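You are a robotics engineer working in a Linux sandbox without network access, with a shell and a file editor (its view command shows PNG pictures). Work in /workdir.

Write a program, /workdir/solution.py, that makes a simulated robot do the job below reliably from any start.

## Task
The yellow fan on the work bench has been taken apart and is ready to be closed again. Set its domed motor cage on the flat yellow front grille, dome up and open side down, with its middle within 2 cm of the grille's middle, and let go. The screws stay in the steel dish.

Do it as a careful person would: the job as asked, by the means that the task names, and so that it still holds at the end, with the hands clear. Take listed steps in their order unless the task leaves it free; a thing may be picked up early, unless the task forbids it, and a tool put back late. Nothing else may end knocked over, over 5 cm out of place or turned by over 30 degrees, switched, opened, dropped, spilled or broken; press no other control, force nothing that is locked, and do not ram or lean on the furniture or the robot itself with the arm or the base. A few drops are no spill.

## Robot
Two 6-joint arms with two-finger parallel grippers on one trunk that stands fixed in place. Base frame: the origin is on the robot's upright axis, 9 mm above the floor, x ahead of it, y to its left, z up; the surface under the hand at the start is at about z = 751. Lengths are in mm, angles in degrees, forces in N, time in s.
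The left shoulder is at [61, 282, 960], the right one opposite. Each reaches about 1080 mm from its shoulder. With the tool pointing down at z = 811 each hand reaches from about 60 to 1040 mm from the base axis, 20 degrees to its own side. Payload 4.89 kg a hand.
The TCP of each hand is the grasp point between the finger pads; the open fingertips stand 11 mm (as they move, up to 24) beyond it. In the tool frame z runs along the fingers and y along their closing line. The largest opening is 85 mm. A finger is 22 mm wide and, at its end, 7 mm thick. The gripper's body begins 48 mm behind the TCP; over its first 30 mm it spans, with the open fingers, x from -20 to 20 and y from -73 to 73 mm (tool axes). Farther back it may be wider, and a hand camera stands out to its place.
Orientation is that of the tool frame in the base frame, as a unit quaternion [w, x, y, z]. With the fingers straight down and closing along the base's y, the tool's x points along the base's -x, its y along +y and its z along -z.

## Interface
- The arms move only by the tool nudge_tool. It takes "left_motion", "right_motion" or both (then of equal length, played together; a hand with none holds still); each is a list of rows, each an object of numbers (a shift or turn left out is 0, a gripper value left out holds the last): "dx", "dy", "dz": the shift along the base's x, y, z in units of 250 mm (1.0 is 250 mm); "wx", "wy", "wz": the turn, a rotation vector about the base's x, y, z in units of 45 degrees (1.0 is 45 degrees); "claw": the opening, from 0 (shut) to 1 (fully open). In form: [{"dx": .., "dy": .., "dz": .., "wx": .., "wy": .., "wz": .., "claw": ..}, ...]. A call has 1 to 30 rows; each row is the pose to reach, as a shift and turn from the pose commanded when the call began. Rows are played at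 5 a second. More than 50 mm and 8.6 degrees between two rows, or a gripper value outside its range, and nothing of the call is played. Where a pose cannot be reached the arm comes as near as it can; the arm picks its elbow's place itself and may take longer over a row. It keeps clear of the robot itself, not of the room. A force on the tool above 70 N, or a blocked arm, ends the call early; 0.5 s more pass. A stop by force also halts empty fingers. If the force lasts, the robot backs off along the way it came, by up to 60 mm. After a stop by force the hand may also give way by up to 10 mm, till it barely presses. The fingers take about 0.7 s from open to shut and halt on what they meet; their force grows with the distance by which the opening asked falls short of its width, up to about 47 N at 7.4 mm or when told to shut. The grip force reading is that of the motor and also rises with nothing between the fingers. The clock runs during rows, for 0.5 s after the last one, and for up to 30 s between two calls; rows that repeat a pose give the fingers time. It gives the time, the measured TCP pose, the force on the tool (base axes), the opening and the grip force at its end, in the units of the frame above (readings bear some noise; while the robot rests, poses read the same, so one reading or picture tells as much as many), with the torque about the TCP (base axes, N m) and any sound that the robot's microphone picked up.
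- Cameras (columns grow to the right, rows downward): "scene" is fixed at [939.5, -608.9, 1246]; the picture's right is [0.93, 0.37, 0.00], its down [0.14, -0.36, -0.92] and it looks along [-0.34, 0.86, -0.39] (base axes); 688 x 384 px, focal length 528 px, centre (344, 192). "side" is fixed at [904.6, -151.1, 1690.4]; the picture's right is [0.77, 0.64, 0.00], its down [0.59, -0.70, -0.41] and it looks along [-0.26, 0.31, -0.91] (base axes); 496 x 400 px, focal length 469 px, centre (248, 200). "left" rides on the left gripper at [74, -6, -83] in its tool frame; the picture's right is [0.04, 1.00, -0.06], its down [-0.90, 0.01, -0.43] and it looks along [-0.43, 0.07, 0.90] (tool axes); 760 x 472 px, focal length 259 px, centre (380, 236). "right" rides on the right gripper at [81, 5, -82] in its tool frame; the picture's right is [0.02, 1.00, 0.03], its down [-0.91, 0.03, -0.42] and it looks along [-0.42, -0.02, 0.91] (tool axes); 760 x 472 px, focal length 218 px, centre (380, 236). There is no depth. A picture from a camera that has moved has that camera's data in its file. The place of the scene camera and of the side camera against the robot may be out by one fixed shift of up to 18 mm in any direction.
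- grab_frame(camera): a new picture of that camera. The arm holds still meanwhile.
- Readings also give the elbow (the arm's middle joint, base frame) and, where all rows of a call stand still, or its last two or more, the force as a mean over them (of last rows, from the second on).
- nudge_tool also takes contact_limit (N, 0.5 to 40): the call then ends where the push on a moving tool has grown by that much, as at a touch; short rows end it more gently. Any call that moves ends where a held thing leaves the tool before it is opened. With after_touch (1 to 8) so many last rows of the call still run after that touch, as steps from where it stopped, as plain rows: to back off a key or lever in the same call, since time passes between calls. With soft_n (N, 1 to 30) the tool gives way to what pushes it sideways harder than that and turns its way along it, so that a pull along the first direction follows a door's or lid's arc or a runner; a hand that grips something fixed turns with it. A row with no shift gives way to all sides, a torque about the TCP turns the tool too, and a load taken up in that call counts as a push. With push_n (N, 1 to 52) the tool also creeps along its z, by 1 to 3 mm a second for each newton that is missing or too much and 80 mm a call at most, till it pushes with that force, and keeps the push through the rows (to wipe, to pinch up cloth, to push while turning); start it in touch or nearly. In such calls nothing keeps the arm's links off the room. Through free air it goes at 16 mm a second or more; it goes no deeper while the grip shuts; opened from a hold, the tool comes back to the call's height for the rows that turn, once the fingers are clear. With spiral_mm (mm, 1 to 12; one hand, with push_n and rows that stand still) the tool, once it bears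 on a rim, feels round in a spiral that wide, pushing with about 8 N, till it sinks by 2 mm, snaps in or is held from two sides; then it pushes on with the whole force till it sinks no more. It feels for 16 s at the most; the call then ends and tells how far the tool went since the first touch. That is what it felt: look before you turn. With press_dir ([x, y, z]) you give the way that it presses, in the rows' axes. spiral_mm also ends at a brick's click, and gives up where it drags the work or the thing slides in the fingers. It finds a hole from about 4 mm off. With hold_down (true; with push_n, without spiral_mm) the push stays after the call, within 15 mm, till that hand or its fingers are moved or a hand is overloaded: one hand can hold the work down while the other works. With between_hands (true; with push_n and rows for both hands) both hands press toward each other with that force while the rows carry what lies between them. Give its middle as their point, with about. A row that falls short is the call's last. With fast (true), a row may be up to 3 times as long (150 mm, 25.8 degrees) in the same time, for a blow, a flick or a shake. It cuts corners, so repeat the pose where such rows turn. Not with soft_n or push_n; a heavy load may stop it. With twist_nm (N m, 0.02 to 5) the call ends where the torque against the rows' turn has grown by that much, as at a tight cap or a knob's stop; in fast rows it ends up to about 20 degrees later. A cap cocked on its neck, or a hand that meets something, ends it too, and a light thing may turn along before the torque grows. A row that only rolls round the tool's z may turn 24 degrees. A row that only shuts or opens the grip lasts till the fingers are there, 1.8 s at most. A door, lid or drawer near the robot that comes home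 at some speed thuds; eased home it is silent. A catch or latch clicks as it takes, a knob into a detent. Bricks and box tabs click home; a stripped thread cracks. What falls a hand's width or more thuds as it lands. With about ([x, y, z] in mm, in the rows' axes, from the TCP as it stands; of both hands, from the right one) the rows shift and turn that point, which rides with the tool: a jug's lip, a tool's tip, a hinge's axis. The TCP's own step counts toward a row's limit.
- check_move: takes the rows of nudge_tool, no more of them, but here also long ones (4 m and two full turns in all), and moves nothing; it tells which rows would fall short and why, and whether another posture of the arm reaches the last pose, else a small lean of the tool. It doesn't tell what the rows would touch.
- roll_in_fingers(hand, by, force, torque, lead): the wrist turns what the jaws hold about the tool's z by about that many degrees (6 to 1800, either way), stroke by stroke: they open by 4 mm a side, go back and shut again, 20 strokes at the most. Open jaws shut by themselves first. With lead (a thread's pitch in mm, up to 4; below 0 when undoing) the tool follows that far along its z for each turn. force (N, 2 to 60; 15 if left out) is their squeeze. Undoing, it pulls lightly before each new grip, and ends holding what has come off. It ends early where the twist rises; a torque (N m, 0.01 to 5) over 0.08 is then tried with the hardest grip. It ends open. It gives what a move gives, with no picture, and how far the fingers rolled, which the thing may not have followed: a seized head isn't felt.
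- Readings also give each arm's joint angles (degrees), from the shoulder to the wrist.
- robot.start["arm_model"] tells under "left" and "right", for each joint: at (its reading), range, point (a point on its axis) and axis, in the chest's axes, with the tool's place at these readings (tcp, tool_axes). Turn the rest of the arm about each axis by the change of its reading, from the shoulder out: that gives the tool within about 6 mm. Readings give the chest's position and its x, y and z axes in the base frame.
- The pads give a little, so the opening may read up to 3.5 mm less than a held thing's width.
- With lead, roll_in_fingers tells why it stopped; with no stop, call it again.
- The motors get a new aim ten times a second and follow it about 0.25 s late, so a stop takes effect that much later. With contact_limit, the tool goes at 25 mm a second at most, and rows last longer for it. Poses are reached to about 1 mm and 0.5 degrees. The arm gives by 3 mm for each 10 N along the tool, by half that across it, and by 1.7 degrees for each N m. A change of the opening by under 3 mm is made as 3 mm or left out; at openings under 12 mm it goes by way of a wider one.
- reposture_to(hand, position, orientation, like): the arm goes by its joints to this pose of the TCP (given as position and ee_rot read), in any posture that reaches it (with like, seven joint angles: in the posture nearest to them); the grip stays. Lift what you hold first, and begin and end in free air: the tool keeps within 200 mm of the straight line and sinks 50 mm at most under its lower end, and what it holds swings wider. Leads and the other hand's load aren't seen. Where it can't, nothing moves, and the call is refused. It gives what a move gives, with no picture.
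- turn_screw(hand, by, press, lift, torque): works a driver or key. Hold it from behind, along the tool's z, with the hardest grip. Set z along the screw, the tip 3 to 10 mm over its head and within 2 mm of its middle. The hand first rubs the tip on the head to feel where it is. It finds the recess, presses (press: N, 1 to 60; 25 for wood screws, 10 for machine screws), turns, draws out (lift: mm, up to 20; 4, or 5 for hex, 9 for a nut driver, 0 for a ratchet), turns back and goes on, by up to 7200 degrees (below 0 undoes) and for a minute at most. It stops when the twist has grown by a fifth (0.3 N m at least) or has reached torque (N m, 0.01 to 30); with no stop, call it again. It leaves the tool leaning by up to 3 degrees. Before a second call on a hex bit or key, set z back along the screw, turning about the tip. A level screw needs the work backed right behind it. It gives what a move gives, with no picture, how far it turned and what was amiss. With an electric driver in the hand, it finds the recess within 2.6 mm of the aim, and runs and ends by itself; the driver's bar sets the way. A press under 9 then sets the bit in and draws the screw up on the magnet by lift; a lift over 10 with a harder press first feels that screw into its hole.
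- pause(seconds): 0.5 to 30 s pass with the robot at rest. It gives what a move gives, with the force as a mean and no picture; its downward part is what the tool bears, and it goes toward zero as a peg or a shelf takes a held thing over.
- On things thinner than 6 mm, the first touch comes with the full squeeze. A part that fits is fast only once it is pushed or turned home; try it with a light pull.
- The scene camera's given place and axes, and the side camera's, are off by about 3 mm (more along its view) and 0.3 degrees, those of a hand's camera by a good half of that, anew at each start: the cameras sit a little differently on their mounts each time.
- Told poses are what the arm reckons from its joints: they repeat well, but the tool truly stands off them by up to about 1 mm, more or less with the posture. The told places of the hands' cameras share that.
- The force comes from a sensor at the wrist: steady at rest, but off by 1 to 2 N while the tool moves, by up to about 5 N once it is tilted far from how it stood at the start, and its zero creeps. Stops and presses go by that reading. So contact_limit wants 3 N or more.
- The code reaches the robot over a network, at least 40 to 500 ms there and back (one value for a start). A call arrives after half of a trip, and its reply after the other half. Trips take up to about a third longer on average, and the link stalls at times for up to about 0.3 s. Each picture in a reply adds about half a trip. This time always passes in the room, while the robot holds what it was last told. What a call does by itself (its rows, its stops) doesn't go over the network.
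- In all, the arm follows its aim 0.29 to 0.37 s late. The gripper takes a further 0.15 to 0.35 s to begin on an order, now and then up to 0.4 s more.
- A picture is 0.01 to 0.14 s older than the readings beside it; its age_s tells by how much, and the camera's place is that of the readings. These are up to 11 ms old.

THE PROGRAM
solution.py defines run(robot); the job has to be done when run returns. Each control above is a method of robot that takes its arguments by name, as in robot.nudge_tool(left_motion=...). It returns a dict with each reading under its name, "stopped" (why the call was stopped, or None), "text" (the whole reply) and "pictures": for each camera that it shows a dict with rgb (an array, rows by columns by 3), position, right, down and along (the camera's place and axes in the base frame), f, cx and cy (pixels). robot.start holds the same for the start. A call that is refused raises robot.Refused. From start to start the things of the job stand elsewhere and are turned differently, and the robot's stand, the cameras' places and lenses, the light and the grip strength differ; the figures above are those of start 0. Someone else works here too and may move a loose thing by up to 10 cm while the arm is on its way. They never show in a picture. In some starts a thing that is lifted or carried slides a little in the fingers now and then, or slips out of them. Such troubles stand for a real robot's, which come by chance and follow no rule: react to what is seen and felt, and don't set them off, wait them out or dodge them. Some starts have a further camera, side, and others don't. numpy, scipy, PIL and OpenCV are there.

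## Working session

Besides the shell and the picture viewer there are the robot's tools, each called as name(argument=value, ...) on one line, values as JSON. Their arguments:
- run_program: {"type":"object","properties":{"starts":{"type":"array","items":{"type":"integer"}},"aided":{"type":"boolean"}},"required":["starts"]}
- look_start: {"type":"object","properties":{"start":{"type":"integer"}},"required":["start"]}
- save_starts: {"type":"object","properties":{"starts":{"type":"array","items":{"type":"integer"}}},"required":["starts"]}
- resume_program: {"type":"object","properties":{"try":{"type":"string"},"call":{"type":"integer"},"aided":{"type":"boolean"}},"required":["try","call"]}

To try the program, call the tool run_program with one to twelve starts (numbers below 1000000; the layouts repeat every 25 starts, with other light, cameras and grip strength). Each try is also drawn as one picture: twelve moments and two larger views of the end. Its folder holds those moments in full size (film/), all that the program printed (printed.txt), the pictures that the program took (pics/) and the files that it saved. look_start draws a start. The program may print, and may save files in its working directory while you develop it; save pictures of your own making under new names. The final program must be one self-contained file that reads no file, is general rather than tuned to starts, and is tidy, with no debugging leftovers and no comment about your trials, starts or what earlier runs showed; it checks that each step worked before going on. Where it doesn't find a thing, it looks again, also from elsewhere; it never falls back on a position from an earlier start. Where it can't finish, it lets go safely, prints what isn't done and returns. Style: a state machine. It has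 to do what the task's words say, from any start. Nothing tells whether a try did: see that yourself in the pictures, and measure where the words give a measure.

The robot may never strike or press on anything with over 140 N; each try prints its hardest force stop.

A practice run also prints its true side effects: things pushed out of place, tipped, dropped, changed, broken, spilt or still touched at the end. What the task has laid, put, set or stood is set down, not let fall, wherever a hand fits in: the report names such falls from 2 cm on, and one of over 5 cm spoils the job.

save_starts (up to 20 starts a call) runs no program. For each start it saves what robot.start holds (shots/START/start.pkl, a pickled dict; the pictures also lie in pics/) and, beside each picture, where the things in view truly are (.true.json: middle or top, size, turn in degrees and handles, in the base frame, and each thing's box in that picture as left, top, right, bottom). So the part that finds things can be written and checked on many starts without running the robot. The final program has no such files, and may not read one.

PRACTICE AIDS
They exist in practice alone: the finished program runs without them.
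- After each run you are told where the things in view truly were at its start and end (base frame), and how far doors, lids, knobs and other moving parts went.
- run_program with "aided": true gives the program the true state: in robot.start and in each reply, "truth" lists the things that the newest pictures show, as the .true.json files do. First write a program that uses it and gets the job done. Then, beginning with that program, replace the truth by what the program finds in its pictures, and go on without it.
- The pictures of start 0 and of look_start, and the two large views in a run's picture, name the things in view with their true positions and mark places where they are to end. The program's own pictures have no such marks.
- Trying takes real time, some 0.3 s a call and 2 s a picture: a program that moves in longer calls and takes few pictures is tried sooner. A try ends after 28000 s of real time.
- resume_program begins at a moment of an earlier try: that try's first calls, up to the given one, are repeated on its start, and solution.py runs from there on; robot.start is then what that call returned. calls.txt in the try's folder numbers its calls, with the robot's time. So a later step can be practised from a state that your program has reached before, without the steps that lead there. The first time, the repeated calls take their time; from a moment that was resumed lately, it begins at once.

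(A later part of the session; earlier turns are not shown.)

run_program(starts=[1,2,3,4,5,6,7,8,9,10], aided=true)

```text
start 1: the program ran to its end; ended at 82 s after 59 calls; force stops 0; side effects: none; picture: runs/007_start1/film.png
truly, at the start (base frame, mm): desk fan motor cage middle [757.0, 3.0, 838.0], turned 46.0 degrees; desk fan middle [939.0, 169.0, 784.0], turned -129.0 degrees; desk fan switch middle [736.0, 15.0, 901.0], slid to 0.0 (shut 0.0, open 12.0); sponge middle [632.0, -315.0, 785.0]; desk fan cord middle [798.0, -149.0, 790.0]; desk fan impeller middle [750.0, 9.0, 792.0], turned to 10.5 degrees (shut 0.0, open 360.0); torch middle [705.0, -399.0, 790.0], turned -114.0 degrees; desk fan plug middle [860.0, -186.0, 775.0], turned 51.0 degrees
truly, at the end (base frame, mm): desk fan motor cage middle [932.0, 162.0, 855.0], turned -39.0 degrees; desk fan middle [939.0, 171.0, 784.0], turned -130.0 degrees; desk fan switch middle [943.0, 182.0, 919.0], slid to 0.0 (shut 0.0, open 12.0); desk fan impeller middle [937.0, 171.0, 810.0], turned to 7.5 degrees (shut 0.0, open 360.0); desk fan cord middle [806.0, -105.0, 794.0]; desk fan plug middle [860.0, -186.0, 775.0], turned 51.0 degrees; tester screwdriver middle [1091.0, 259.0, 776.0], turned -34.0 degrees; paint brush middle [1111.0, 343.0, 777.0], turned -45.0 degrees; screw dish middle [1240.0, 142.0, 780.0], turned -129.0 degrees; spray bottle trigger middle [1354.0, 242.0, 994.0], turned to -0.0 degrees (shut 0.0, open 20.0)
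truly, parts that move: desk fan switch slides from 0 (shut) to 12 (open) mm: 0 at the start, 0 to 0 on the way, 0 at the end; desk fan impeller turns from 0 (shut) to 360 (open) degrees: 10.5 at the start, 3 to 10.5 on the way, 7.5 at the end; spares drawer slides from 0 (shut) to 320 (open) mm: 0 at the start, 0 to 0 on the way, 0 at the end; tool drawer slides from 0 (shut) to 320 (open) mm: 0 at the start, 0 to 0 on the way, 0 at the end; spray bottle trigger turns from 0 (shut) to 20 (open) degrees: -0 at the start, -0 to -0 on the way, -0 at the end
see cage (938.8 169.3 810.8 yaw -129.6 tilt 0.1) 0.9 err [2.  0.2 0.8] -0.6 true tilt 0.8 cpu 0.4
      see grille (939.2 169.8 768.8 yaw 50.6 tilt 0.0) 0.87 err [0.2 0.8 0.8] -0.4 true tilt 0.0 cpu 0.4
      plug [860.0, -186.0, 775.0]
state: lower
      #43 nudge t=63.2 left n=21 p=[851.4, 102.8, 911.0] F=[-1.3, -1.5, -2.0] T=[-0.11, 0.09, -0.03] w=8.0 roll=-27.6 stopped in row 20 (left hand): the force on the tool changed by as much as was asked; the commanded pose now lies on the row's line, as far along as the tool got 
      #44 pause t=64.4 left n=0 p=[851.5, 102.5, 911.0] F=[-0.7, -0.7, -3.0] T=[-0.15, 0.05, -0.06] w=8.0 roll=-27.3  
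  stopped -2.8 mm over the seat
  trouble: the cage did not come to rest in its seat
      #45 nudge t=66.2 left n=5 p=[851.7, 101.9, 936.1] F=[-0.7, 0.2, -5.0] T=[-0.27, 0.18, 0.0] w=8.0 roll=-26.6  
state: align
      see cage (938.4 171.3 811.9 yaw -128.8 tilt 0.8) 0.88 err [ 1.6 -0.1  0.9] 0.2 true tilt 1.3 cpu 0.4
      see grille (939.3 170.6 768.9 yaw 50.6 tilt 0.0) 0.87 err [0.3 0.6 0.9] -0.4 true tilt 0.0 cpu 0.4
      plug [860.0, -186.0, 775.0]
state: lower
      #50 nudge t=72.1 left n=21 p=[852.0, 103.0, 912.3] F=[-1.0, 0.0, -2.9] T=[-0.05, 0.12, 0.07] w=8.0 roll=-26.7 stopped in row 19 (left hand): the force on the tool changed by as much as was asked; the commanded pose now lies on the row's line, as far along as the tool got 
      #51 pause t=73.2 left n=0 p=[852.1, 102.9, 912.6] F=[-0.5, 0.2, -2.2] T=[0.04, -0.02, 0.03] w=8.0 roll=-26.7  
  stopped -1.3 mm over the seat
state: release
      #52 nudge t=74.8 left n=2 p=[850.8, 101.5, 912.9] F=[-0.8, 0.1, 0.3] T=[0.02, -0.08, 0.02] w=14.5 roll=-26.5  
      #53 nudge t=77.4 left n=9 p=[819.6, 124.4, 982.6] F=[-0.6, -0.3, -0.2] T=[0.03, -0.08, 0.02] w=14.5 roll=-27.9  
state: inspect
      #54 nudge t=79.5 left n=6 p=[918.6, 176.5, 1066.8] F=[-0.8, -0.5, -0.4] T=[0.03, -0.12, 0.05] w=85.2 roll=-13.1  
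      #55 nudge t=81.3 right n=5 p=[878.2, -40.4, 1044.0] F=[-1.0, -2.2, 0.0] T=[0.26, -0.05, 0.03] w=85.2 roll=-13.6  
      see cage (938.1 173.2 785.3 yaw -129.0 tilt 2.7) 0.92 err [ 1.3  1.5 -0.7] -0.0 true tilt 2.4 cpu 0.4
      see grille (939.7 171.6 767.2 yaw 50.6 tilt 0.1) 0.85 err [ 0.7  0.6 -0.8] 0.6 true tilt 0.0 cpu 0.4
      plug [860.0, -186.0, 775.0]
  the middles are 10.6 mm apart, the axes 1.8 mm; the cage is -1.9 mm over its seat and tilted by 2.7 degrees
state: finish
Done: the motor cage is seated on the grille and the hands are clear.

start 2: the program ran to its end; ended at 97 s after 65 calls; force stops 0; side effects: none; picture: runs/007_start2/film.png
truly, at the start (base frame, mm): desk fan motor cage middle [660.0, -132.0, 824.0], turned -124.0 degrees; desk fan middle [908.0, 86.0, 770.0], turned -135.0 degrees; desk fan switch middle [682.0, -140.0, 886.0], slid to 0.0 (shut 0.0, open 12.0); desk fan cord middle [626.0, -243.0, 776.0]; sponge middle [470.0, -351.0, 770.0]; desk fan impeller middle [668.0, -137.0, 778.0], turned to -12.9 degrees (shut 0.0, open 360.0)
truly, at the end (base frame, mm): desk fan motor cage middle [902.0, 79.0, 843.0], turned -44.0 degrees; desk fan middle [909.0, 86.0, 770.0], turned -134.0 degrees; desk fan switch middle [914.0, 100.0, 906.0], slid to 0.0 (shut 0.0, open 12.0); desk fan impeller middle [909.0, 85.0, 797.0], turned to -93.0 degrees (shut 0.0, open 360.0); desk fan cord middle [757.0, -178.0, 783.0]; desk fan plug middle [810.0, -277.0, 761.0], turned 82.0 degrees; tester screwdriver middle [1066.0, 158.0, 762.0], turned -53.0 degrees; paint brush middle [1131.0, 202.0, 762.0], turned -46.0 degrees; screw dish middle [1205.0, 30.0, 766.0], turned -135.0 degrees
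truly, parts that move: desk fan switch slides from 0 (shut) to 12 (open) mm: 0 at the start, 0 to 0 on the way, 0 at the end; desk fan impeller turns from 0 (shut) to 360 (open) degrees: -12.9 at the start, -93.1 to -8.4 on the way, -93 at the end; spares drawer slides from 0 (shut) to 320 (open) mm: 0 at the start, 0 to 0 on the way, 0 at the end; tool drawer slides from 0 (shut) to 320 (open) mm: 0 at the start, 0 to 0 on the way, 0 at the end
: align
      see cage (908.9 84.4 794.4 yaw -134.7 tilt 0.2) 0.82 err [ 0.9 -0.8 -0.6] 0.3 true tilt 0.6 cpu 0.5
      see grille (910.0 85.5 752.2 yaw 45.9 tilt 0.2) 0.93 err [ 1.  -0.5 -1.8] -0.1 true tilt 0.0 cpu 0.5
      plug [810.0, -277.0, 761.0]
state: lower
      #49 nudge t=76.9 left n=21 p=[820.9, 25.0, 892.2] F=[1.3, 0.6, -4.1] T=[-0.14, 0.43, -0.05] w=8.2 roll=-26.1 stopped in row 18 (left hand): the force on the tool changed by as much as was asked; the commanded pose now lies on the row's line, as far along as the tool got 
      #50 pause t=78.1 left n=0 p=[821.4, 25.1, 892.8] F=[0.7, -0.4, -3.3] T=[-0.11, 0.34, -0.03] w=8.2 roll=-26.2  
  stopped -0.5 mm over the seat
  trouble: the cage did not come to rest in its seat
      #51 nudge t=80.0 left n=5 p=[821.7, 25.4, 916.8] F=[0.4, 0.2, -5.0] T=[-0.28, 0.33, -0.02] w=8.2 roll=-26.1  
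state: align
      see cage (908.3 85.3 794.6 yaw -133.8 tilt 0.8) 0.84 err [ 0.5 -0.7 -0.4] 0.2 true tilt 0.6 cpu 0.4
      see grille (909.5 85.1 752.1 yaw 46.2 tilt 0.2) 0.95 err [ 0.5 -0.9 -1.9] 0.2 true tilt 0.0 cpu 0.4
      plug [810.0, -277.0, 761.0]
state: lower
      #56 nudge t=86.1 left n=21 p=[821.6, 25.1, 894.1] F=[0.7, 0.4, -2.1] T=[-0.16, 0.27, 0.04] w=8.2 roll=-26.1 stopped in row 18 (left hand): the force on the tool changed by as much as was asked; the commanded pose now lies on the row's line, as far along as the tool got 
      #57 pause t=87.3 left n=0 p=[821.6, 25.0, 894.1] F=[0.8, 0.5, -2.6] T=[-0.15, 0.34, 0.04] w=8.2 roll=-26.1  
  stopped +0.9 mm over the seat
state: release
      #58 nudge t=89.0 left n=2 p=[820.0, 23.4, 894.2] F=[-0.3, -0.9, 0.3] T=[0.14, 0.0, 0.09] w=15.6 roll=-26.0  
      #59 nudge t=91.7 left n=9 p=[794.2, 46.9, 966.5] F=[0.1, -0.2, -0.4] T=[0.03, 0.03, 0.04] w=15.6 roll=-27.2  
state: inspect
      #60 nudge t=93.8 left n=6 p=[898.3, 93.8, 1052.3] F=[0.7, 0.2, -0.1] T=[-0.01, 0.1, -0.02] w=85.3 roll=-13.3  
      #61 nudge t=95.7 right n=5 p=[833.8, -123.5, 1029.8] F=[-0.5, -0.6, -0.4] T=[0.06, -0.02, 0.02] w=85.3 roll=-16.9  
      see cage (910.5 85.1 772.4 yaw -133.6 tilt 0.1) 0.87 err [ 1.5  0.1 -0.6] 0.4 true tilt 0.0 cpu 0.4
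      see grille (909.6 85.5 752.5 yaw 46.0 tilt 0.2) 0.95 err [ 0.6 -0.5 -1.5] -0.0 true tilt 0.0 cpu 0.4
      plug [810.0, -277.0, 761.0]
  the middles are 8.8 mm apart, the axes 1.0 mm; the cage is -0.1 mm over its seat and tilted by 0.1 degrees
state: finish
Done: the motor cage is seated on the grille and the hands are clear.

start 3: the program ran to its end; ended at 80 s after 49 calls; force stops 0; side effects: none; picture: runs/007_start3/film.png
truly, at the start (base frame, mm): desk fan motor cage middle [720.0, -96.0, 828.0], turned 75.0 degrees; desk fan middle [923.0, 62.0, 774.0], turned -133.0 degrees; desk fan switch middle [696.0, -95.0, 891.0], slid to 0.0 (shut 0.0, open 12.0); desk fan cord middle [745.0, -224.0, 780.0]; desk fan plug middle [791.0, -302.0, 765.0], turned 19.0 degrees; sponge middle [589.0, -439.0, 775.0]; desk fan impeller middle [711.0, -93.0, 782.0], turned to 0.0 degrees (shut 0.0, open 360.0); torch middle [710.0, -556.0, 781.0], turned -87.0 degrees; spares drawer middle [620.0, -114.0, 642.0], slid to 0.0 (shut 0.0, open 320.0)
truly, at the end (base frame, mm): desk fan motor cage middle [916.0, 54.0, 844.0], turned -43.0 degrees; desk fan middle [923.0, 62.0, 774.0], turned -133.0 degrees; desk fan switch middle [926.0, 74.0, 908.0], slid to 0.0 (shut 0.0, open 12.0); desk fan impeller middle [923.0, 62.0, 799.0], turned to 4.9 degrees (shut 0.0, open 360.0); desk fan cord middle [746.0, -193.0, 784.0]; tester screwdriver middle [1093.0, 117.0, 766.0], turned -69.0 degrees; desk fan plug middle [791.0, -302.0, 765.0], turned 19.0 degrees; paint brush middle [1185.0, 179.0, 767.0], turned -37.0 degrees
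truly, parts that move: desk fan switch slides from 0 (shut) to 12 (open) mm: 0 at the start, 0 to 0 on the way, 0 at the end; desk fan impeller turns from 0 (shut) to 360 (open) degrees: 0 at the start, -4.6 to 4.9 on the way, 4.9 at the end; spares drawer slides from 0 (shut) to 320 (open) mm: 0 at the start, 0 to 0 on the way, 0 at the end; tool drawer slides from 0 (shut) to 320 (open) mm: 0 at the start, 0 to 0 on the way, 0 at the end
u 0.5
      see grille (922.0 62.5 757.7 yaw 46.8 tilt 0.3) 0.93 err [-1.   0.5 -0.3] -0.2 true tilt 0.0 cpu 0.5
      plug [791.0, -302.0, 765.0]
      #30 nudge t=43.9 left n=22 p=[400.5, 517.1, 1108.8] F=[-0.5, -0.6, 0.4] T=[0.1, -0.07, -0.01] w=85.3 roll=-39.1  
      #31 nudge t=45.1 left n=2 p=[389.8, 525.0, 1110.6] F=[-0.5, -0.7, 0.1] T=[0.11, -0.09, -0.01] w=85.3 roll=-40.5  
      #32 nudge t=48.9 right n=15 p=[835.9, -1.4, 906.8] F=[0.4, 1.3, -3.5] T=[-0.34, 0.4, -0.07] w=8.1 roll=66.2  
state: align
      #33 nudge t=53.6 left n=19 p=[822.6, 262.6, 1035.7] F=[0.0, 1.0, 0.8] T=[0.01, 0.05, -0.04] w=85.3 roll=-20.9  
      see cage (922.1 62.4 799.3 yaw -133.2 tilt 0.4) 0.86 err [-1.1  0.4  0.3] -0.2 true tilt 0.6 cpu 0.4
      see grille (921.4 62.2 758.1 yaw 46.9 tilt 0.3) 0.95 err [-1.6  0.2  0.1] -0.1 true tilt 0.0 cpu 0.4
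      plug [791.0, -302.0, 765.0]
state: lower
      #38 nudge t=59.4 right n=20 p=[835.7, -1.9, 882.8] F=[0.6, 1.2, -2.2] T=[-0.2, 0.29, -0.08] w=8.1 roll=66.2 stopped in row 19 (right hand): the force on the tool changed by as much as was asked; the commanded pose now lies on the row's line, as far along as the tool got 
      #39 pause t=60.6 right n=0 p=[835.9, -2.1, 883.1] F=[0.8, 1.3, -1.5] T=[-0.11, 0.19, -0.08] w=8.1 roll=66.1  
  stopped -2.4 mm over the seat
state: release
      #40 nudge t=62.2 right n=2 p=[834.2, -3.0, 883.1] F=[1.0, 1.4, 1.1] T=[-0.12, 0.19, -0.08] w=15.7 roll=66.1  
      #41 nudge t=64.8 right n=9 p=[813.1, 14.1, 957.7] F=[-0.1, 1.2, 0.6] T=[-0.11, 0.02, -0.07] w=15.7 roll=67.9  
state: inspect
      #42 nudge t=70.0 right n=22 p=[416.6, -490.2, 1100.2] F=[0.6, 0.4, -0.3] T=[-0.03, 0.09, -0.01] w=84.8 roll=-29.9  
      #43 nudge t=71.7 right n=4 p=[390.2, -524.7, 1110.5] F=[0.1, 0.1, 0.3] T=[0.01, 0.02, 0.0] w=84.8 roll=-40.4  
      #44 nudge t=74.3 left n=9 p=[878.3, 40.3, 1057.8] F=[-0.8, -0.4, 0.2] T=[0.09, -0.08, 0.07] w=85.3 roll=-8.9  
      #45 nudge t=79.0 right n=19 p=[664.5, -76.8, 1106.5] F=[2.3, 4.0, 2.9] T=[-0.51, 0.46, -0.34] w=84.8 roll=-9.0  
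      see cage (922.9 62.5 775.9 yaw -133.0 tilt 1.6) 0.92 err [-1.5 -1.1  0.9] 0.0 true tilt 2.1 cpu 0.4
      see grille (921.9 62.5 759.2 yaw 46.9 tilt 0.3) 0.91 err [-1.1  0.5  1.2] -0.1 true tilt 0.0 cpu 0.4
      plug [791.0, -302.0, 765.0]
  the middles are 10.3 mm apart, the axes 0.9 mm; the cage is -3.3 mm over its seat and tilted by 1.6 degrees
state: finish
Done: the motor cage is seated on the grille and the hands are clear.

start 4: the program ran to its end; ended at 149 s after 96 calls; force stops 0; side effects: none; picture: runs/007_start4/film.png
truly, at the start (base frame, mm): desk fan motor cage middle [687.0, 14.0, 823.0], turned 7.0 degrees; desk fan middle [913.0, 191.0, 769.0], turned -129.0 degrees; desk fan switch middle [678.0, 37.0, 886.0], slid to 0.0 (shut 0.0, open 12.0); sponge middle [572.0, -341.0, 770.0]; desk fan impeller middle [686.0, 24.0, 777.0], turned to -7.7 degrees (shut 0.0, open 360.0); desk fan cord middle [763.0, -130.0, 781.0]; desk fan plug middle [815.0, -183.0, 760.0], turned 135.0 degrees; spares drawer middle [625.0, -7.0, 637.0], slid to 0.0 (shut 0.0, open 320.0)
truly, at the end (base frame, mm): desk fan motor cage middle [905.0, 182.0, 840.0], turned -38.0 degrees; desk fan middle [912.0, 190.0, 769.0], turned -128.0 degrees; desk fan switch middle [913.0, 202.0, 903.0], slid to 0.0 (shut 0.0, open 12.0); desk fan impeller middle [912.0, 191.0, 794.0], turned to -15.0 degrees (shut 0.0, open 360.0); desk fan cord middle [844.0, -61.0, 782.0]; desk fan plug middle [814.0, -182.0, 760.0], turned 131.0 degrees; tester screwdriver middle [1034.0, 295.0, 761.0], turned -40.0 degrees; paint brush middle [1101.0, 324.0, 762.0], turned -48.0 degrees; screw dish middle [1215.0, 168.0, 765.0], turned -129.0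 degrees
truly, parts that move: desk fan switch slides from 0 (shut) to 12 (open) mm: 0 at the start, 0 to 0 on the way, 0 at the end; desk fan impeller turns from 0 (shut) to 360 (open) degrees: -7.7 at the start, -17.8 to -7.7 on the way, -15 at the end; spares drawer slides from 0 (shut) to 320 (open) mm: 0 at the start, 0 to 0 on the way, 0 at the end; tool drawer slides from 0 (shut) to 320 (open) mm: 0 at the start, 0 to 0 on the way, 0 at the end
age (910.3 192.8 793.2 yaw -127.8 tilt 0.6) 0.85 err [-0.7  2.9 -1.8] -0.8 true tilt 0.6 cpu 0.4
      see grille (911.3 193.1 751.7 yaw 52.0 tilt 0.3) 0.86 err [-0.7  2.1 -1.3] -0.0 true tilt 0.0 cpu 0.4
      plug [814.0, -182.0, 760.0]
state: lower
      #80 nudge t=126.5 left n=21 p=[830.9, 120.9, 877.9] F=[0.9, 0.7, -2.9] T=[-0.25, 0.24, -0.1] w=7.9 roll=-26.8 stopped in row 19 (left hand): the force on the tool changed by as much as was asked; the commanded pose now lies on the row's line, as far along as the tool got 
      #81 pause t=127.8 left n=0 p=[831.1, 120.9, 878.6] F=[0.5, 1.4, -3.6] T=[-0.29, 0.21, -0.07] w=7.9 roll=-26.8  
  stopped -2.0 mm over the seat
  trouble: the cage did not come to rest in its seat
      #82 nudge t=129.8 left n=5 p=[830.5, 120.9, 904.0] F=[0.4, 1.3, -4.8] T=[-0.44, 0.33, -0.07] w=7.9 roll=-26.8  
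state: align
      see cage (910.1 192.6 794.0 yaw -127.9 tilt 0.6) 0.85 err [-0.7  2.6 -1. ] 0.1 true tilt 0.6 cpu 0.5
      see grille (911.1 192.9 751.7 yaw 52.1 tilt 0.3) 0.87 err [-0.9  2.9 -1.3] 0.1 true tilt 0.0 cpu 0.5
      plug [814.0, -182.0, 760.0]
state: lower
      #87 nudge t=136.8 left n=21 p=[830.5, 120.8, 879.3] F=[0.7, 1.4, -3.6] T=[-0.28, 0.29, -0.08] w=7.9 roll=-26.8 stopped in row 19 (left hand): the force on the tool changed by as much as was asked; the commanded pose now lies on the row's line, as far along as the tool got 
      #88 pause t=138.1 left n=0 p=[830.4, 121.4, 880.6] F=[0.0, 0.3, -2.1] T=[-0.1, 0.06, -0.05] w=7.9 roll=-26.9  
  stopped -0.6 mm over the seat
state: release
      #89 nudge t=139.7 left n=2 p=[829.3, 119.4, 879.8] F=[0.4, 0.8, -0.4] T=[-0.1, 0.04, -0.05] w=15.7 roll=-26.8  
      #90 nudge t=142.4 left n=9 p=[807.6, 134.6, 954.7] F=[1.0, 1.0, -0.3] T=[-0.14, 0.1, -0.09] w=15.7 roll=-27.7  
state: inspect
      #91 nudge t=144.7 left n=6 p=[898.8, 199.6, 1047.3] F=[0.4, 1.3, -0.3] T=[-0.19, 0.02, -0.11] w=84.8 roll=-13.8  
      #92 nudge t=146.7 right n=5 p=[851.2, -19.0, 1031.9] F=[-0.1, 0.5, 1.0] T=[-0.17, 0.09, 0.0] w=85.1 roll=-14.0  
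      see cage (911.6 193.6 768.9 yaw -127.6 tilt 1.9) 0.9 err [-0.8  2.  -1.1] 0.4 true tilt 2.1 cpu 0.4
      see grille (910.9 192.8 751.7 yaw 52.1 tilt 0.3) 0.9 err [-1.1  2.8 -1.3] 0.1 true tilt 0.0 cpu 0.4
      plug [814.0, -182.0, 760.0]
  the middles are 10.4 mm apart, the axes 0.6 mm; the cage is -2.8 mm over its seat and tilted by 1.9 degrees
state: finish
Done: the motor cage is seated on the grille and the hands are clear.

start 5: the program ran to its end; ended at 64 s after 47 calls; force stops 0; side effects: none; picture: runs/007_start5/film.png
truly, at the start (base frame, mm): desk fan motor cage middle [757.0, -17.0, 826.0], turned 32.0 degrees; desk fan middle [976.0, 136.0, 772.0], turned -133.0 degrees; desk fan switch middle [739.0, 0.0, 889.0], slid to 0.0 (shut 0.0, open 12.0); sponge middle [566.0, -269.0, 773.0]; desk fan impeller middle [752.0, -9.0, 780.0], turned to -11.6 degrees (shut 0.0, open 360.0); desk fan cord middle [792.0, -176.0, 780.0]
truly, at the end (base frame, mm): desk fan motor cage middle [968.0, 130.0, 846.0], turned -43.0 degrees; desk fan middle [976.0, 136.0, 772.0], turned -133.0 degrees; desk fan switch middle [980.0, 150.0, 908.0], slid to 0.0 (shut 0.0, open 12.0); desk fan impeller middle [974.0, 137.0, 800.0], turned to -16.4 degrees (shut 0.0, open 360.0); desk fan cord middle [804.0, -130.0, 782.0]; desk fan plug middle [878.0, -229.0, 763.0], turned 2.0 degrees; tester screwdriver middle [1173.0, 158.0, 764.0], turned -82.0 degrees; paint brush middle [1218.0, 313.0, 765.0], turned -46.0 degrees; screw dish middle [1275.0, 89.0, 768.0], turned -133.0 degrees
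truly, parts that move: desk fan switch slides from 0 (shut) to 12 (open) mm: 0 at the start, 0 to 0 on the way, 0 at the end; desk fan impeller turns from 0 (shut) to 360 (open) degrees: -11.6 at the start, -22.3 to -11.6 on the way, -16.4 at the end; spares drawer slides from 0 (shut) to 320 (open) mm: 0 at the start, 0 to 0 on the way, 0 at the end
: turn
      #25 nudge t=36.9 left n=17 p=[671.6, -69.3, 906.6] F=[-0.2, -0.5, -2.9] T=[-0.1, 0.3, 0.07] w=8.1 roll=-14.8  
state: carry
      #26 nudge t=38.4 left n=4 p=[723.6, -35.3, 906.0] F=[-0.8, -0.3, -3.8] T=[-0.19, 0.18, 0.08] w=8.1 roll=-18.9  
      see cage (804.1 33.4 787.9 yaw -132.7 tilt 4.7) 0.92 err [ 2.4 -0.7 -0.2] 0.3 true tilt 5.3 cpu 0.9
      see grille (976.3 136.1 755.5 yaw 46.6 tilt 0.4) 0.91 err [ 0.3  0.1 -0.5] -0.4 true tilt 0.0 cpu 0.9
      plug [878.0, -229.0, 763.0]
      #31 nudge t=43.7 left n=16 p=[887.3, 74.9, 914.2] F=[-1.2, -0.3, -4.1] T=[-0.17, 0.14, 0.11] w=8.1 roll=-30.6  
state: align
      #32 nudge t=48.9 right n=22 p=[883.9, -90.2, 1149.8] F=[-1.9, 0.4, 1.2] T=[-0.14, -0.12, -0.19] w=85.1 roll=-18.8  
      #33 nudge t=50.0 right n=2 p=[893.5, -81.7, 1151.0] F=[-2.6, 0.5, 1.0] T=[-0.14, -0.19, -0.25] w=85.1 roll=-18.6  
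      see cage (974.5 136.3 798.6 yaw -133.9 tilt 0.1) 0.88 err [0.5 0.3 0.6] 0.1 true tilt 0.0 cpu 0.4
      see grille (975.8 135.7 756.0 yaw 47.0 tilt 0.3) 0.92 err [-0.2 -0.3  0. ] 0.0 true tilt 0.0 cpu 0.4
      plug [878.0, -229.0, 763.0]
state: lower
      #38 nudge t=54.9 left n=21 p=[888.2, 74.0, 891.5] F=[-0.5, -0.1, -0.9] T=[-0.08, 0.2, 0.07] w=8.1 roll=-30.0 stopped in row 18 (left hand): the force on the tool changed by as much as was asked; the commanded pose now lies on the row's line, as far along as the tool got 
      #39 pause t=56.0 left n=0 p=[888.2, 74.0, 891.5] F=[-0.4, -0.3, -2.0] T=[-0.05, 0.14, 0.07] w=8.1 roll=-30.0  
  stopped -0.2 mm over the seat
state: release
      #40 nudge t=57.5 left n=2 p=[887.3, 71.9, 891.9] F=[0.2, 0.3, 0.4] T=[0.02, 0.04, 0.0] w=15.7 roll=-29.9  
      #41 nudge t=60.0 left n=9 p=[862.1, 94.4, 964.2] F=[0.5, -0.7, 0.3] T=[0.1, 0.06, 0.03] w=15.7 roll=-31.1  
state: inspect
      #42 nudge t=62.0 left n=6 p=[963.6, 146.8, 1055.0] F=[-0.8, -0.7, 0.1] T=[0.09, -0.11, 0.1] w=85.1 roll=-12.3  
      #43 nudge t=63.8 right n=5 p=[898.5, -71.4, 1037.3] F=[-2.6, 0.8, 1.5] T=[-0.22, -0.06, -0.29] w=85.1 roll=-13.5  
      see cage (974.5 136.4 776.3 yaw -133.1 tilt 0.4) 0.92 err [ 0.5 -0.6  0.3] -0.1 true tilt 0.0 cpu 0.4
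      see grille (976.0 135.3 757.1 yaw 47.1 tilt 0.3) 0.91 err [-0.  -0.7  1.1] 0.1 true tilt 0.0 cpu 0.4
      plug [878.0, -229.0, 763.0]
  the middles are 9.3 mm apart, the axes 1.8 mm; the cage is -0.7 mm over its seat and tilted by 0.4 degrees
state: finish
Done: the motor cage is seated on the grille and the hands are clear.

start 6: the program ran to its end; ended at 189 s after 103 calls; force stops 0; side effects: fan back is still touched; fan cord is still touched; picture: runs/007_start6/film.png
truly, at the start (base frame, mm): desk fan motor cage middle [664.0, -97.0, 826.0], turned 146.0 degrees; desk fan middle [942.0, 68.0, 772.0], turned -139.0 degrees; desk fan switch middle [656.0, -119.0, 888.0], slid to 0.0 (shut 0.0, open 12.0); desk fan impeller middle [659.0, -104.0, 780.0], turned to 3.5 degrees (shut 0.0, open 360.0); desk fan cord middle [734.0, -206.0, 778.0]; sponge middle [492.0, -297.0, 772.0]; desk fan plug middle [732.0, -272.0, 763.0], turned 51.0 degrees; torch middle [660.0, -466.0, 778.0], turned -27.0 degrees; spares drawer middle [624.0, -78.0, 639.0], slid to 0.0 (shut 0.0, open 320.0)
truly, at the end (base frame, mm): desk fan motor cage middle [705.0, -246.0, 1092.0], turned -8.0 degrees; desk fan middle [933.0, 64.0, 772.0], turned -139.0 degrees; desk fan impeller middle [690.0, -267.0, 1053.0], turned to 12.6 degrees (shut 0.0, open 360.0); desk fan switch middle [716.0, -189.0, 1125.0], slid to 0.0 (shut 0.0, open 12.0); desk fan cord middle [682.0, -249.0, 950.0]; desk fan plug middle [715.0, -268.0, 763.0], turned -86.0 degrees; torch middle [660.0, -466.0, 778.0], turned -27.0 degrees
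truly, parts that move: desk fan switch slides from 0 (shut) to 12 (open) mm: 0 at the start, 0 to 0 on the way, 0 at the end; desk fan impeller turns from 0 (shut) to 360 (open) degrees: 3.5 at the start, 2.6 to 17.6 on the way, 12.6 at the end; spares drawer slides from 0 (shut) to 320 (open) mm: 0 at the start, 0 to 0 on the way, 0 at the end; tool drawer slides from 0 (shut) to 320 (open) mm: 0 at the start, 0 to 0 on the way, 0 at the end; spray bottle trigger turns from 0 (shut) to 20 (open) degrees: -0 at the start, -0 to -0 on the way, -0 at the end
 41.2 tilt 0.3) 0.76 err [-1.4 -0.3  3.3] 0.2 true tilt 0.0 cpu 3.5
state: search
  trouble: the cage or the grille is not to be seen
      #74 nudge t=141.0 left n=12 p=[634.3, 9.3, 1180.9] F=[0.4, -0.3, 0.3] T=[0.03, 0.06, 0.01] w=85.2 roll=-11.5  
      #75 nudge t=143.3 right n=7 p=[726.6, -323.4, 1175.1] F=[0.1, -0.1, -3.7] T=[-0.3, -0.08, -0.01] w=85.6 roll=-10.8  
      see cage None 0.0  cpu 3.4
      see grille (931.8 62.7 757.2 yaw 41.2 tilt 0.4) 0.86 err [-1.2 -1.3  1.2] 0.2 true tilt 0.0 cpu 3.4
      plug [715.0, -269.0, 763.0]
state: search
  trouble: the cage or the grille is not to be seen
      #80 nudge t=151.1 left n=10 p=[761.6, 243.9, 1178.8] F=[-0.1, -0.9, 0.2] T=[0.1, -0.02, 0.04] w=85.2 roll=-11.5  
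      #81 nudge t=153.6 right n=8 p=[755.1, -104.4, 1179.5] F=[0.8, -0.5, -4.2] T=[-0.28, -0.03, -0.01] w=85.6 roll=-10.2  
      see cage None 0.0  cpu 3.5
      see grille (931.3 64.2 760.5 yaw 41.2 tilt 0.4) 0.77 err [-1.7  0.2  4.5] 0.2 true tilt 0.0 cpu 3.5
state: search
  trouble: the cage or the grille is not to be seen
      #86 nudge t=161.5 left n=10 p=[733.7, 510.6, 1174.1] F=[0.2, 0.0, -0.6] T=[0.0, 0.02, 0.0] w=85.2 roll=-11.4  
      #87 nudge t=164.6 right n=11 p=[628.2, 147.4, 1182.1] F=[1.8, -0.6, -4.3] T=[-0.2, 0.0, 0.04] w=85.6 roll=-9.4  
      see cage None 0.0  cpu 3.5
      see grille (932.6 63.6 757.9 yaw 41.3 tilt 0.5) 0.95 err [-0.4 -0.4  1.9] 0.3 true tilt 0.0 cpu 3.5
state: search
  trouble: the cage or the grille is not to be seen
      #92 nudge t=172.7 left n=11 p=[847.6, 245.0, 1157.5] F=[0.2, -0.8, 1.1] T=[0.14, 0.06, 0.05] w=85.2 roll=-19.6  
      #93 nudge t=177.1 right n=16 p=[875.2, -219.3, 1179.7] F=[2.0, -0.4, -4.1] T=[-0.31, 0.21, -0.02] w=85.6 roll=-9.2  
      see cage None 0.0  cpu 3.1
      see grille (931.8 64.2 759.9 yaw 41.2 tilt 0.5) 0.77 err [-1.2  0.2  3.9] 0.2 true tilt 0.0 cpu 3.1
state: search
  trouble: the cage or the grille is not to be seen
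      #98 nudge t=184.9 left n=12 p=[634.0, 10.3, 1181.4] F=[-0.3, -0.4, 1.5] T=[0.08, 0.0, 0.03] w=85.2 roll=-11.7  
      #99 nudge t=187.2 right n=7 p=[726.4, -323.0, 1175.3] F=[1.4, -0.8, -4.0] T=[-0.21, 0.09, -0.03] w=85.6 roll=-11.0  
      see cage None 0.0  cpu 3.5
      see grille (931.7 62.8 757.6 yaw 41.2 tilt 0.5) 0.86 err [-1.3 -1.2  1.6] 0.2 true tilt 0.0 cpu 3.5
      plug [715.0, -268.0, 763.0]
state: search
state: give_up
Not done: the motor cage is not known to be seated on the grille; the cage or the grille is not to be seen

start 7: the program ran to its end; ended at 113 s after 55 calls; force stops 0; side effects: none; picture: runs/007_start7/film.png
truly, at the start (base frame, mm): desk fan motor cage middle [576.0, -168.0, 823.0], turned 122.0 degrees; desk fan middle [943.0, 56.0, 769.0], turned -141.0 degrees; desk fan switch middle [560.0, -185.0, 885.0], slid to 0.0 (shut 0.0, open 12.0); desk fan cord middle [687.0, -234.0, 774.0]; desk fan impeller middle [568.0, -173.0, 777.0], turned to 0.3 degrees (shut 0.0, open 360.0); torch middle [620.0, -472.0, 775.0], turned -20.0 degrees; sponge middle [446.0, -345.0, 769.0]; desk fan plug middle [781.0, -206.0, 760.0], turned -5.0 degrees
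truly, at the end (base frame, mm): desk fan motor cage middle [936.0, 50.0, 839.0], turned -50.0 degrees; desk fan middle [944.0, 57.0, 769.0], turned -141.0 degrees; desk fan switch middle [948.0, 68.0, 902.0], slid to 0.0 (shut 0.0, open 12.0); desk fan impeller middle [944.0, 57.0, 793.0], turned to 5.2 degrees (shut 0.0, open 360.0); tester screwdriver middle [1117.0, 110.0, 761.0], turned -40.0 degrees; desk fan cord middle [732.0, -182.0, 779.0]; desk fan plug middle [781.0, -206.0, 760.0], turned -3.0 degrees; paint brush middle [1167.0, 186.0, 761.0], turned -50.0 degrees; screw dish middle [1233.0, -29.0, 765.0], turned -141.0 degrees; spray bottle trigger middle [1336.0, 103.0, 978.0], turned to -0.0 degrees (shut 0.0, open 20.0)
truly, parts that move: desk fan switch slides from 0 (shut) to 12 (open) mm: 0 at the start, 0 to 0 on the way, 0 at the end; desk fan impeller turns from 0 (shut) to 360 (open) degrees: 0.3 at the start, -5.1 to 5.3 on the way, 5.2 at the end; spray bottle trigger turns from 0 (shut) to 20 (open) degrees: -0 at the start, -0 to -0 on the way, -0 at the end; spares drawer slides from 0 (shut) to 320 (open) mm: 0 at the start, 0 to 0 on the way, 0 at the end; tool drawer slides from 0 (shut) to 320 (open) mm: 0 at the start, 0 to 0 on the way, 0 at the end
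60.0]
      #33 nudge t=69.2 right n=15 p=[846.6, 5.5, 905.6] F=[0.6, -1.6, -3.2] T=[0.03, 0.47, 0.01] w=7.9 roll=76.7  
state: align
      #34 nudge t=73.8 left n=17 p=[798.2, 317.4, 1092.4] F=[0.1, -0.4, -2.3] T=[-0.24, -0.17, 0.06] w=85.1 roll=-27.6  
      see cage (940.4 55.7 796.9 yaw -140.8 tilt 0.5) 0.85 err [ 0.6  0.7 -1.1] 0.2 true tilt 0.6 cpu 0.4
      see grille (943.1 56.3 752.2 yaw 39.7 tilt 0.0) 0.89 err [ 0.1  0.3 -0.8] 0.7 true tilt 0.0 cpu 0.4
      plug [781.0, -206.0, 760.0]
      #39 nudge t=78.6 right n=1 p=[849.1, 4.1, 902.1] F=[-0.1, -1.5, -3.7] T=[0.01, 0.34, 0.05] w=7.9 roll=75.9  
state: align
      see cage (942.7 55.2 794.5 yaw -140.4 tilt 0.5) 0.86 err [ 0.7  0.4 -0.5] -0.4 true tilt 0.6 cpu 0.4
      see grille (943.1 56.5 752.3 yaw 39.7 tilt 0.0) 0.87 err [ 0.1  0.5 -0.7] 0.7 true tilt 0.0 cpu 0.4
      plug [781.0, -206.0, 760.0]
state: lower
      #44 nudge t=87.1 right n=21 p=[849.6, 4.0, 875.2] F=[0.3, -1.2, -1.7] T=[0.12, 0.19, 0.01] w=7.9 roll=75.8 stopped in row 21 (right hand): the force on the tool changed by as much as was asked; the commanded pose now lies on the row's line, as far along as the tool got 
      #45 pause t=88.6 right n=0 p=[849.5, 4.1, 875.8] F=[0.2, -0.5, -1.1] T=[0.23, -0.02, 0.05] w=7.9 roll=75.8  
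  stopped -2.4 mm over the seat
state: release
      #46 nudge t=90.5 right n=2 p=[847.8, 2.6, 875.0] F=[0.3, -1.3, 0.5] T=[0.19, 0.08, 0.02] w=15.2 roll=75.7  
      #47 nudge t=93.5 right n=9 p=[821.1, 32.2, 944.4] F=[0.1, -1.3, -0.4] T=[0.12, 0.01, 0.03] w=15.2 roll=78.6  
state: inspect
      #48 nudge t=99.1 right n=22 p=[417.6, -488.9, 1099.7] F=[0.6, -0.1, -0.4] T=[0.0, 0.08, -0.02] w=85.1 roll=-29.1  
      #49 nudge t=101.0 right n=4 p=[389.5, -524.7, 1110.3] F=[0.3, 0.1, -0.5] T=[-0.02, 0.05, -0.03] w=85.1 roll=-40.4  
      #50 nudge t=104.3 left n=11 p=[901.5, 35.8, 1050.3] F=[-0.1, -1.1, -1.8] T=[0.06, -0.14, 0.11] w=85.1 roll=-8.6  
      #51 nudge t=110.0 right n=22 p=[857.1, -159.9, 1142.2] F=[-1.1, 1.4, -3.7] T=[0.2, -0.32, -0.16] w=85.1 roll=-21.4  
      see cage (945.9 57.0 768.6 yaw -140.5 tilt 2.1) 0.89 err [ 1.3 -0.4 -1.5] -0.5 true tilt 2.1 cpu 0.4
      see grille (944.4 56.7 752.4 yaw 39.6 tilt 0.1) 0.87 err [ 0.4 -0.3 -0.6] 0.6 true tilt 0.0 cpu 0.4
      plug [781.0, -206.0, 760.0]
  the middles are 10.2 mm apart, the axes 1.1 mm; the cage is -3.9 mm over its seat and tilted by 2.1 degrees
state: finish
Done: the motor cage is seated on the grille and the hands are clear.

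start 8: the program ran to its end; ended at 142 s after 86 calls; force stops 0; side effects: none; picture: runs/007_start8/film.png
truly, at the start (base frame, mm): desk fan motor cage middle [713.0, -6.0, 831.0], turned -135.0 degrees; desk fan middle [913.0, 193.0, 778.0], turned -130.0 degrees; desk fan switch middle [734.0, -18.0, 894.0], slid to 0.0 (shut 0.0, open 12.0); desk fan cord middle [648.0, -111.0, 783.0]; sponge middle [614.0, -292.0, 778.0]; desk fan impeller middle [720.0, -12.0, 786.0], turned to -6.8 degrees (shut 0.0, open 360.0); desk fan plug middle [820.0, -167.0, 769.0], turned 47.0 degrees
truly, at the end (base frame, mm): desk fan motor cage middle [908.0, 187.0, 848.0], turned -39.0 degrees; desk fan middle [915.0, 196.0, 778.0], turned -130.0 degrees; desk fan switch middle [916.0, 207.0, 911.0], slid to 0.0 (shut 0.0, open 12.0); desk fan impeller middle [915.0, 195.0, 802.0], turned to -13.2 degrees (shut 0.0, open 360.0); desk fan cord middle [764.0, -58.0, 788.0]; desk fan plug middle [820.0, -167.0, 769.0], turned 46.0 degrees; tester screwdriver middle [1088.0, 283.0, 770.0], turned -25.0 degrees; paint brush middle [1138.0, 325.0, 770.0], turned -22.0 degrees; screw dish middle [1214.0, 164.0, 773.0], turned -130.0 degrees; sponge middle [614.0, -292.0, 778.0]
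truly, parts that move: desk fan switch slides from 0 (shut) to 12 (open) mm: 0 at the start, 0 to 0 on the way, 0 at the end; desk fan impeller turns from 0 (shut) to 360 (open) degrees: -6.8 at the start, -13.5 to -6.8 on the way, -13.2 at the end; spares drawer slides from 0 (shut) to 320 (open) mm: 0 at the start, 0 to 0 on the way, 0 at the end; tool drawer slides from 0 (shut) to 320 (open) mm: 0 at the start, 0 to 0 on the way, 0 at the end
2 191.3 802.5 yaw -129.4 tilt 0.7) 0.86 err [ 0.3 -1.7 -0.5] -0.4 true tilt 0.6 cpu 0.4
      see grille (913.1 191.6 760.6 yaw 50.4 tilt 0.2) 0.93 err [ 0.1 -1.4 -1.4] 0.4 true tilt 0.0 cpu 0.4
      plug [820.0, -167.0, 769.0]
state: lower
      #70 nudge t=116.9 left n=21 p=[833.8, 121.8, 889.4] F=[0.5, 1.1, -4.3] T=[-0.23, 0.09, -0.06] w=7.9 roll=-29.0 stopped in row 19 (left hand): the force on the tool changed by as much as was asked; the commanded pose now lies on the row's line, as far along as the tool got 
      #71 pause t=118.3 left n=0 p=[833.7, 121.6, 889.4] F=[0.2, 1.1, -4.4] T=[-0.23, 0.06, -0.05] w=7.9 roll=-28.9  
  stopped -1.0 mm over the seat
  trouble: the cage did not come to rest in its seat
      #72 nudge t=120.4 left n=5 p=[833.4, 121.9, 913.2] F=[-0.2, 1.0, -5.3] T=[-0.41, 0.2, -0.07] w=7.9 roll=-29.0  
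state: align
      see cage (912.1 191.3 802.8 yaw -129.5 tilt 0.4) 0.87 err [ 0.3 -1.7 -0.2] -0.5 true tilt 0.6 cpu 0.4
      see grille (913.0 191.6 760.5 yaw 50.5 tilt 0.2) 0.92 err [ 0.  -1.4 -1.5] 0.5 true tilt 0.0 cpu 0.4
      plug [820.0, -167.0, 769.0]
state: lower
      #77 nudge t=128.0 left n=21 p=[833.5, 121.7, 888.7] F=[0.2, 0.5, -4.1] T=[-0.23, 0.07, -0.1] w=7.9 roll=-29.0 stopped in row 19 (left hand): the force on the tool changed by as much as was asked; the commanded pose now lies on the row's line, as far along as the tool got 
      #78 pause t=129.5 left n=0 p=[833.5, 122.4, 889.8] F=[-0.3, 0.2, -2.2] T=[-0.1, -0.06, -0.11] w=7.9 roll=-29.0  
  stopped -0.5 mm over the seat
state: release
      #79 nudge t=132.0 left n=2 p=[832.0, 120.2, 888.4] F=[1.0, 1.5, -1.2] T=[-0.15, 0.03, -0.09] w=15.6 roll=-28.8  
      #80 nudge t=134.9 left n=9 p=[811.1, 136.3, 964.0] F=[0.0, 0.9, -1.2] T=[-0.15, -0.06, -0.07] w=15.2 roll=-29.7  
state: inspect
      #81 nudge t=137.2 left n=6 p=[892.2, 199.4, 1060.2] F=[0.4, 0.7, -1.7] T=[-0.15, -0.05, -0.11] w=85.1 roll=-13.9  
      #82 nudge t=139.4 right n=5 p=[853.2, -20.8, 1043.1] F=[0.3, -1.9, -0.4] T=[0.24, 0.0, 0.11] w=85.1 roll=-14.1  
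      see cage (915.5 194.5 778.2 yaw -129.8 tilt 2.3) 0.93 err [ 0.2 -1.1  0.2] -0.8 true tilt 2.1 cpu 0.4
      see grille (915.2 194.2 760.3 yaw 50.2 tilt 0.3) 0.93 err [ 0.2 -1.8 -1.7] 0.2 true tilt 0.0 cpu 0.4
      plug [820.0, -167.0, 769.0]
  the middles are 11.4 mm apart, the axes 0.0 mm; the cage is -2.1 mm over its seat and tilted by 2.3 degrees
state: finish
Done: the motor cage is seated on the grille and the hands are clear.

start 9: the program ran to its end; ended at 106 s after 63 calls; force stops 0; side effects: none; picture: runs/007_start9/film.png
truly, at the start (base frame, mm): desk fan motor cage middle [648.0, -123.0, 833.0], turned 80.0 degrees; desk fan middle [937.0, 110.0, 779.0], turned -131.0 degrees; desk fan switch middle [624.0, -125.0, 895.0], slid to 0.0 (shut 0.0, open 12.0); desk fan impeller middle [638.0, -121.0, 787.0], turned to -17.9 degrees (shut 0.0, open 360.0); sponge middle [527.0, -304.0, 779.0]; desk fan cord middle [750.0, -176.0, 787.0]; desk fan plug middle [767.0, -224.0, 770.0], turned 131.0 degrees; torch middle [685.0, -550.0, 785.0], turned -26.0 degrees; spares drawer middle [640.0, -76.0, 647.0], slid to 0.0 (shut 0.0, open 320.0)
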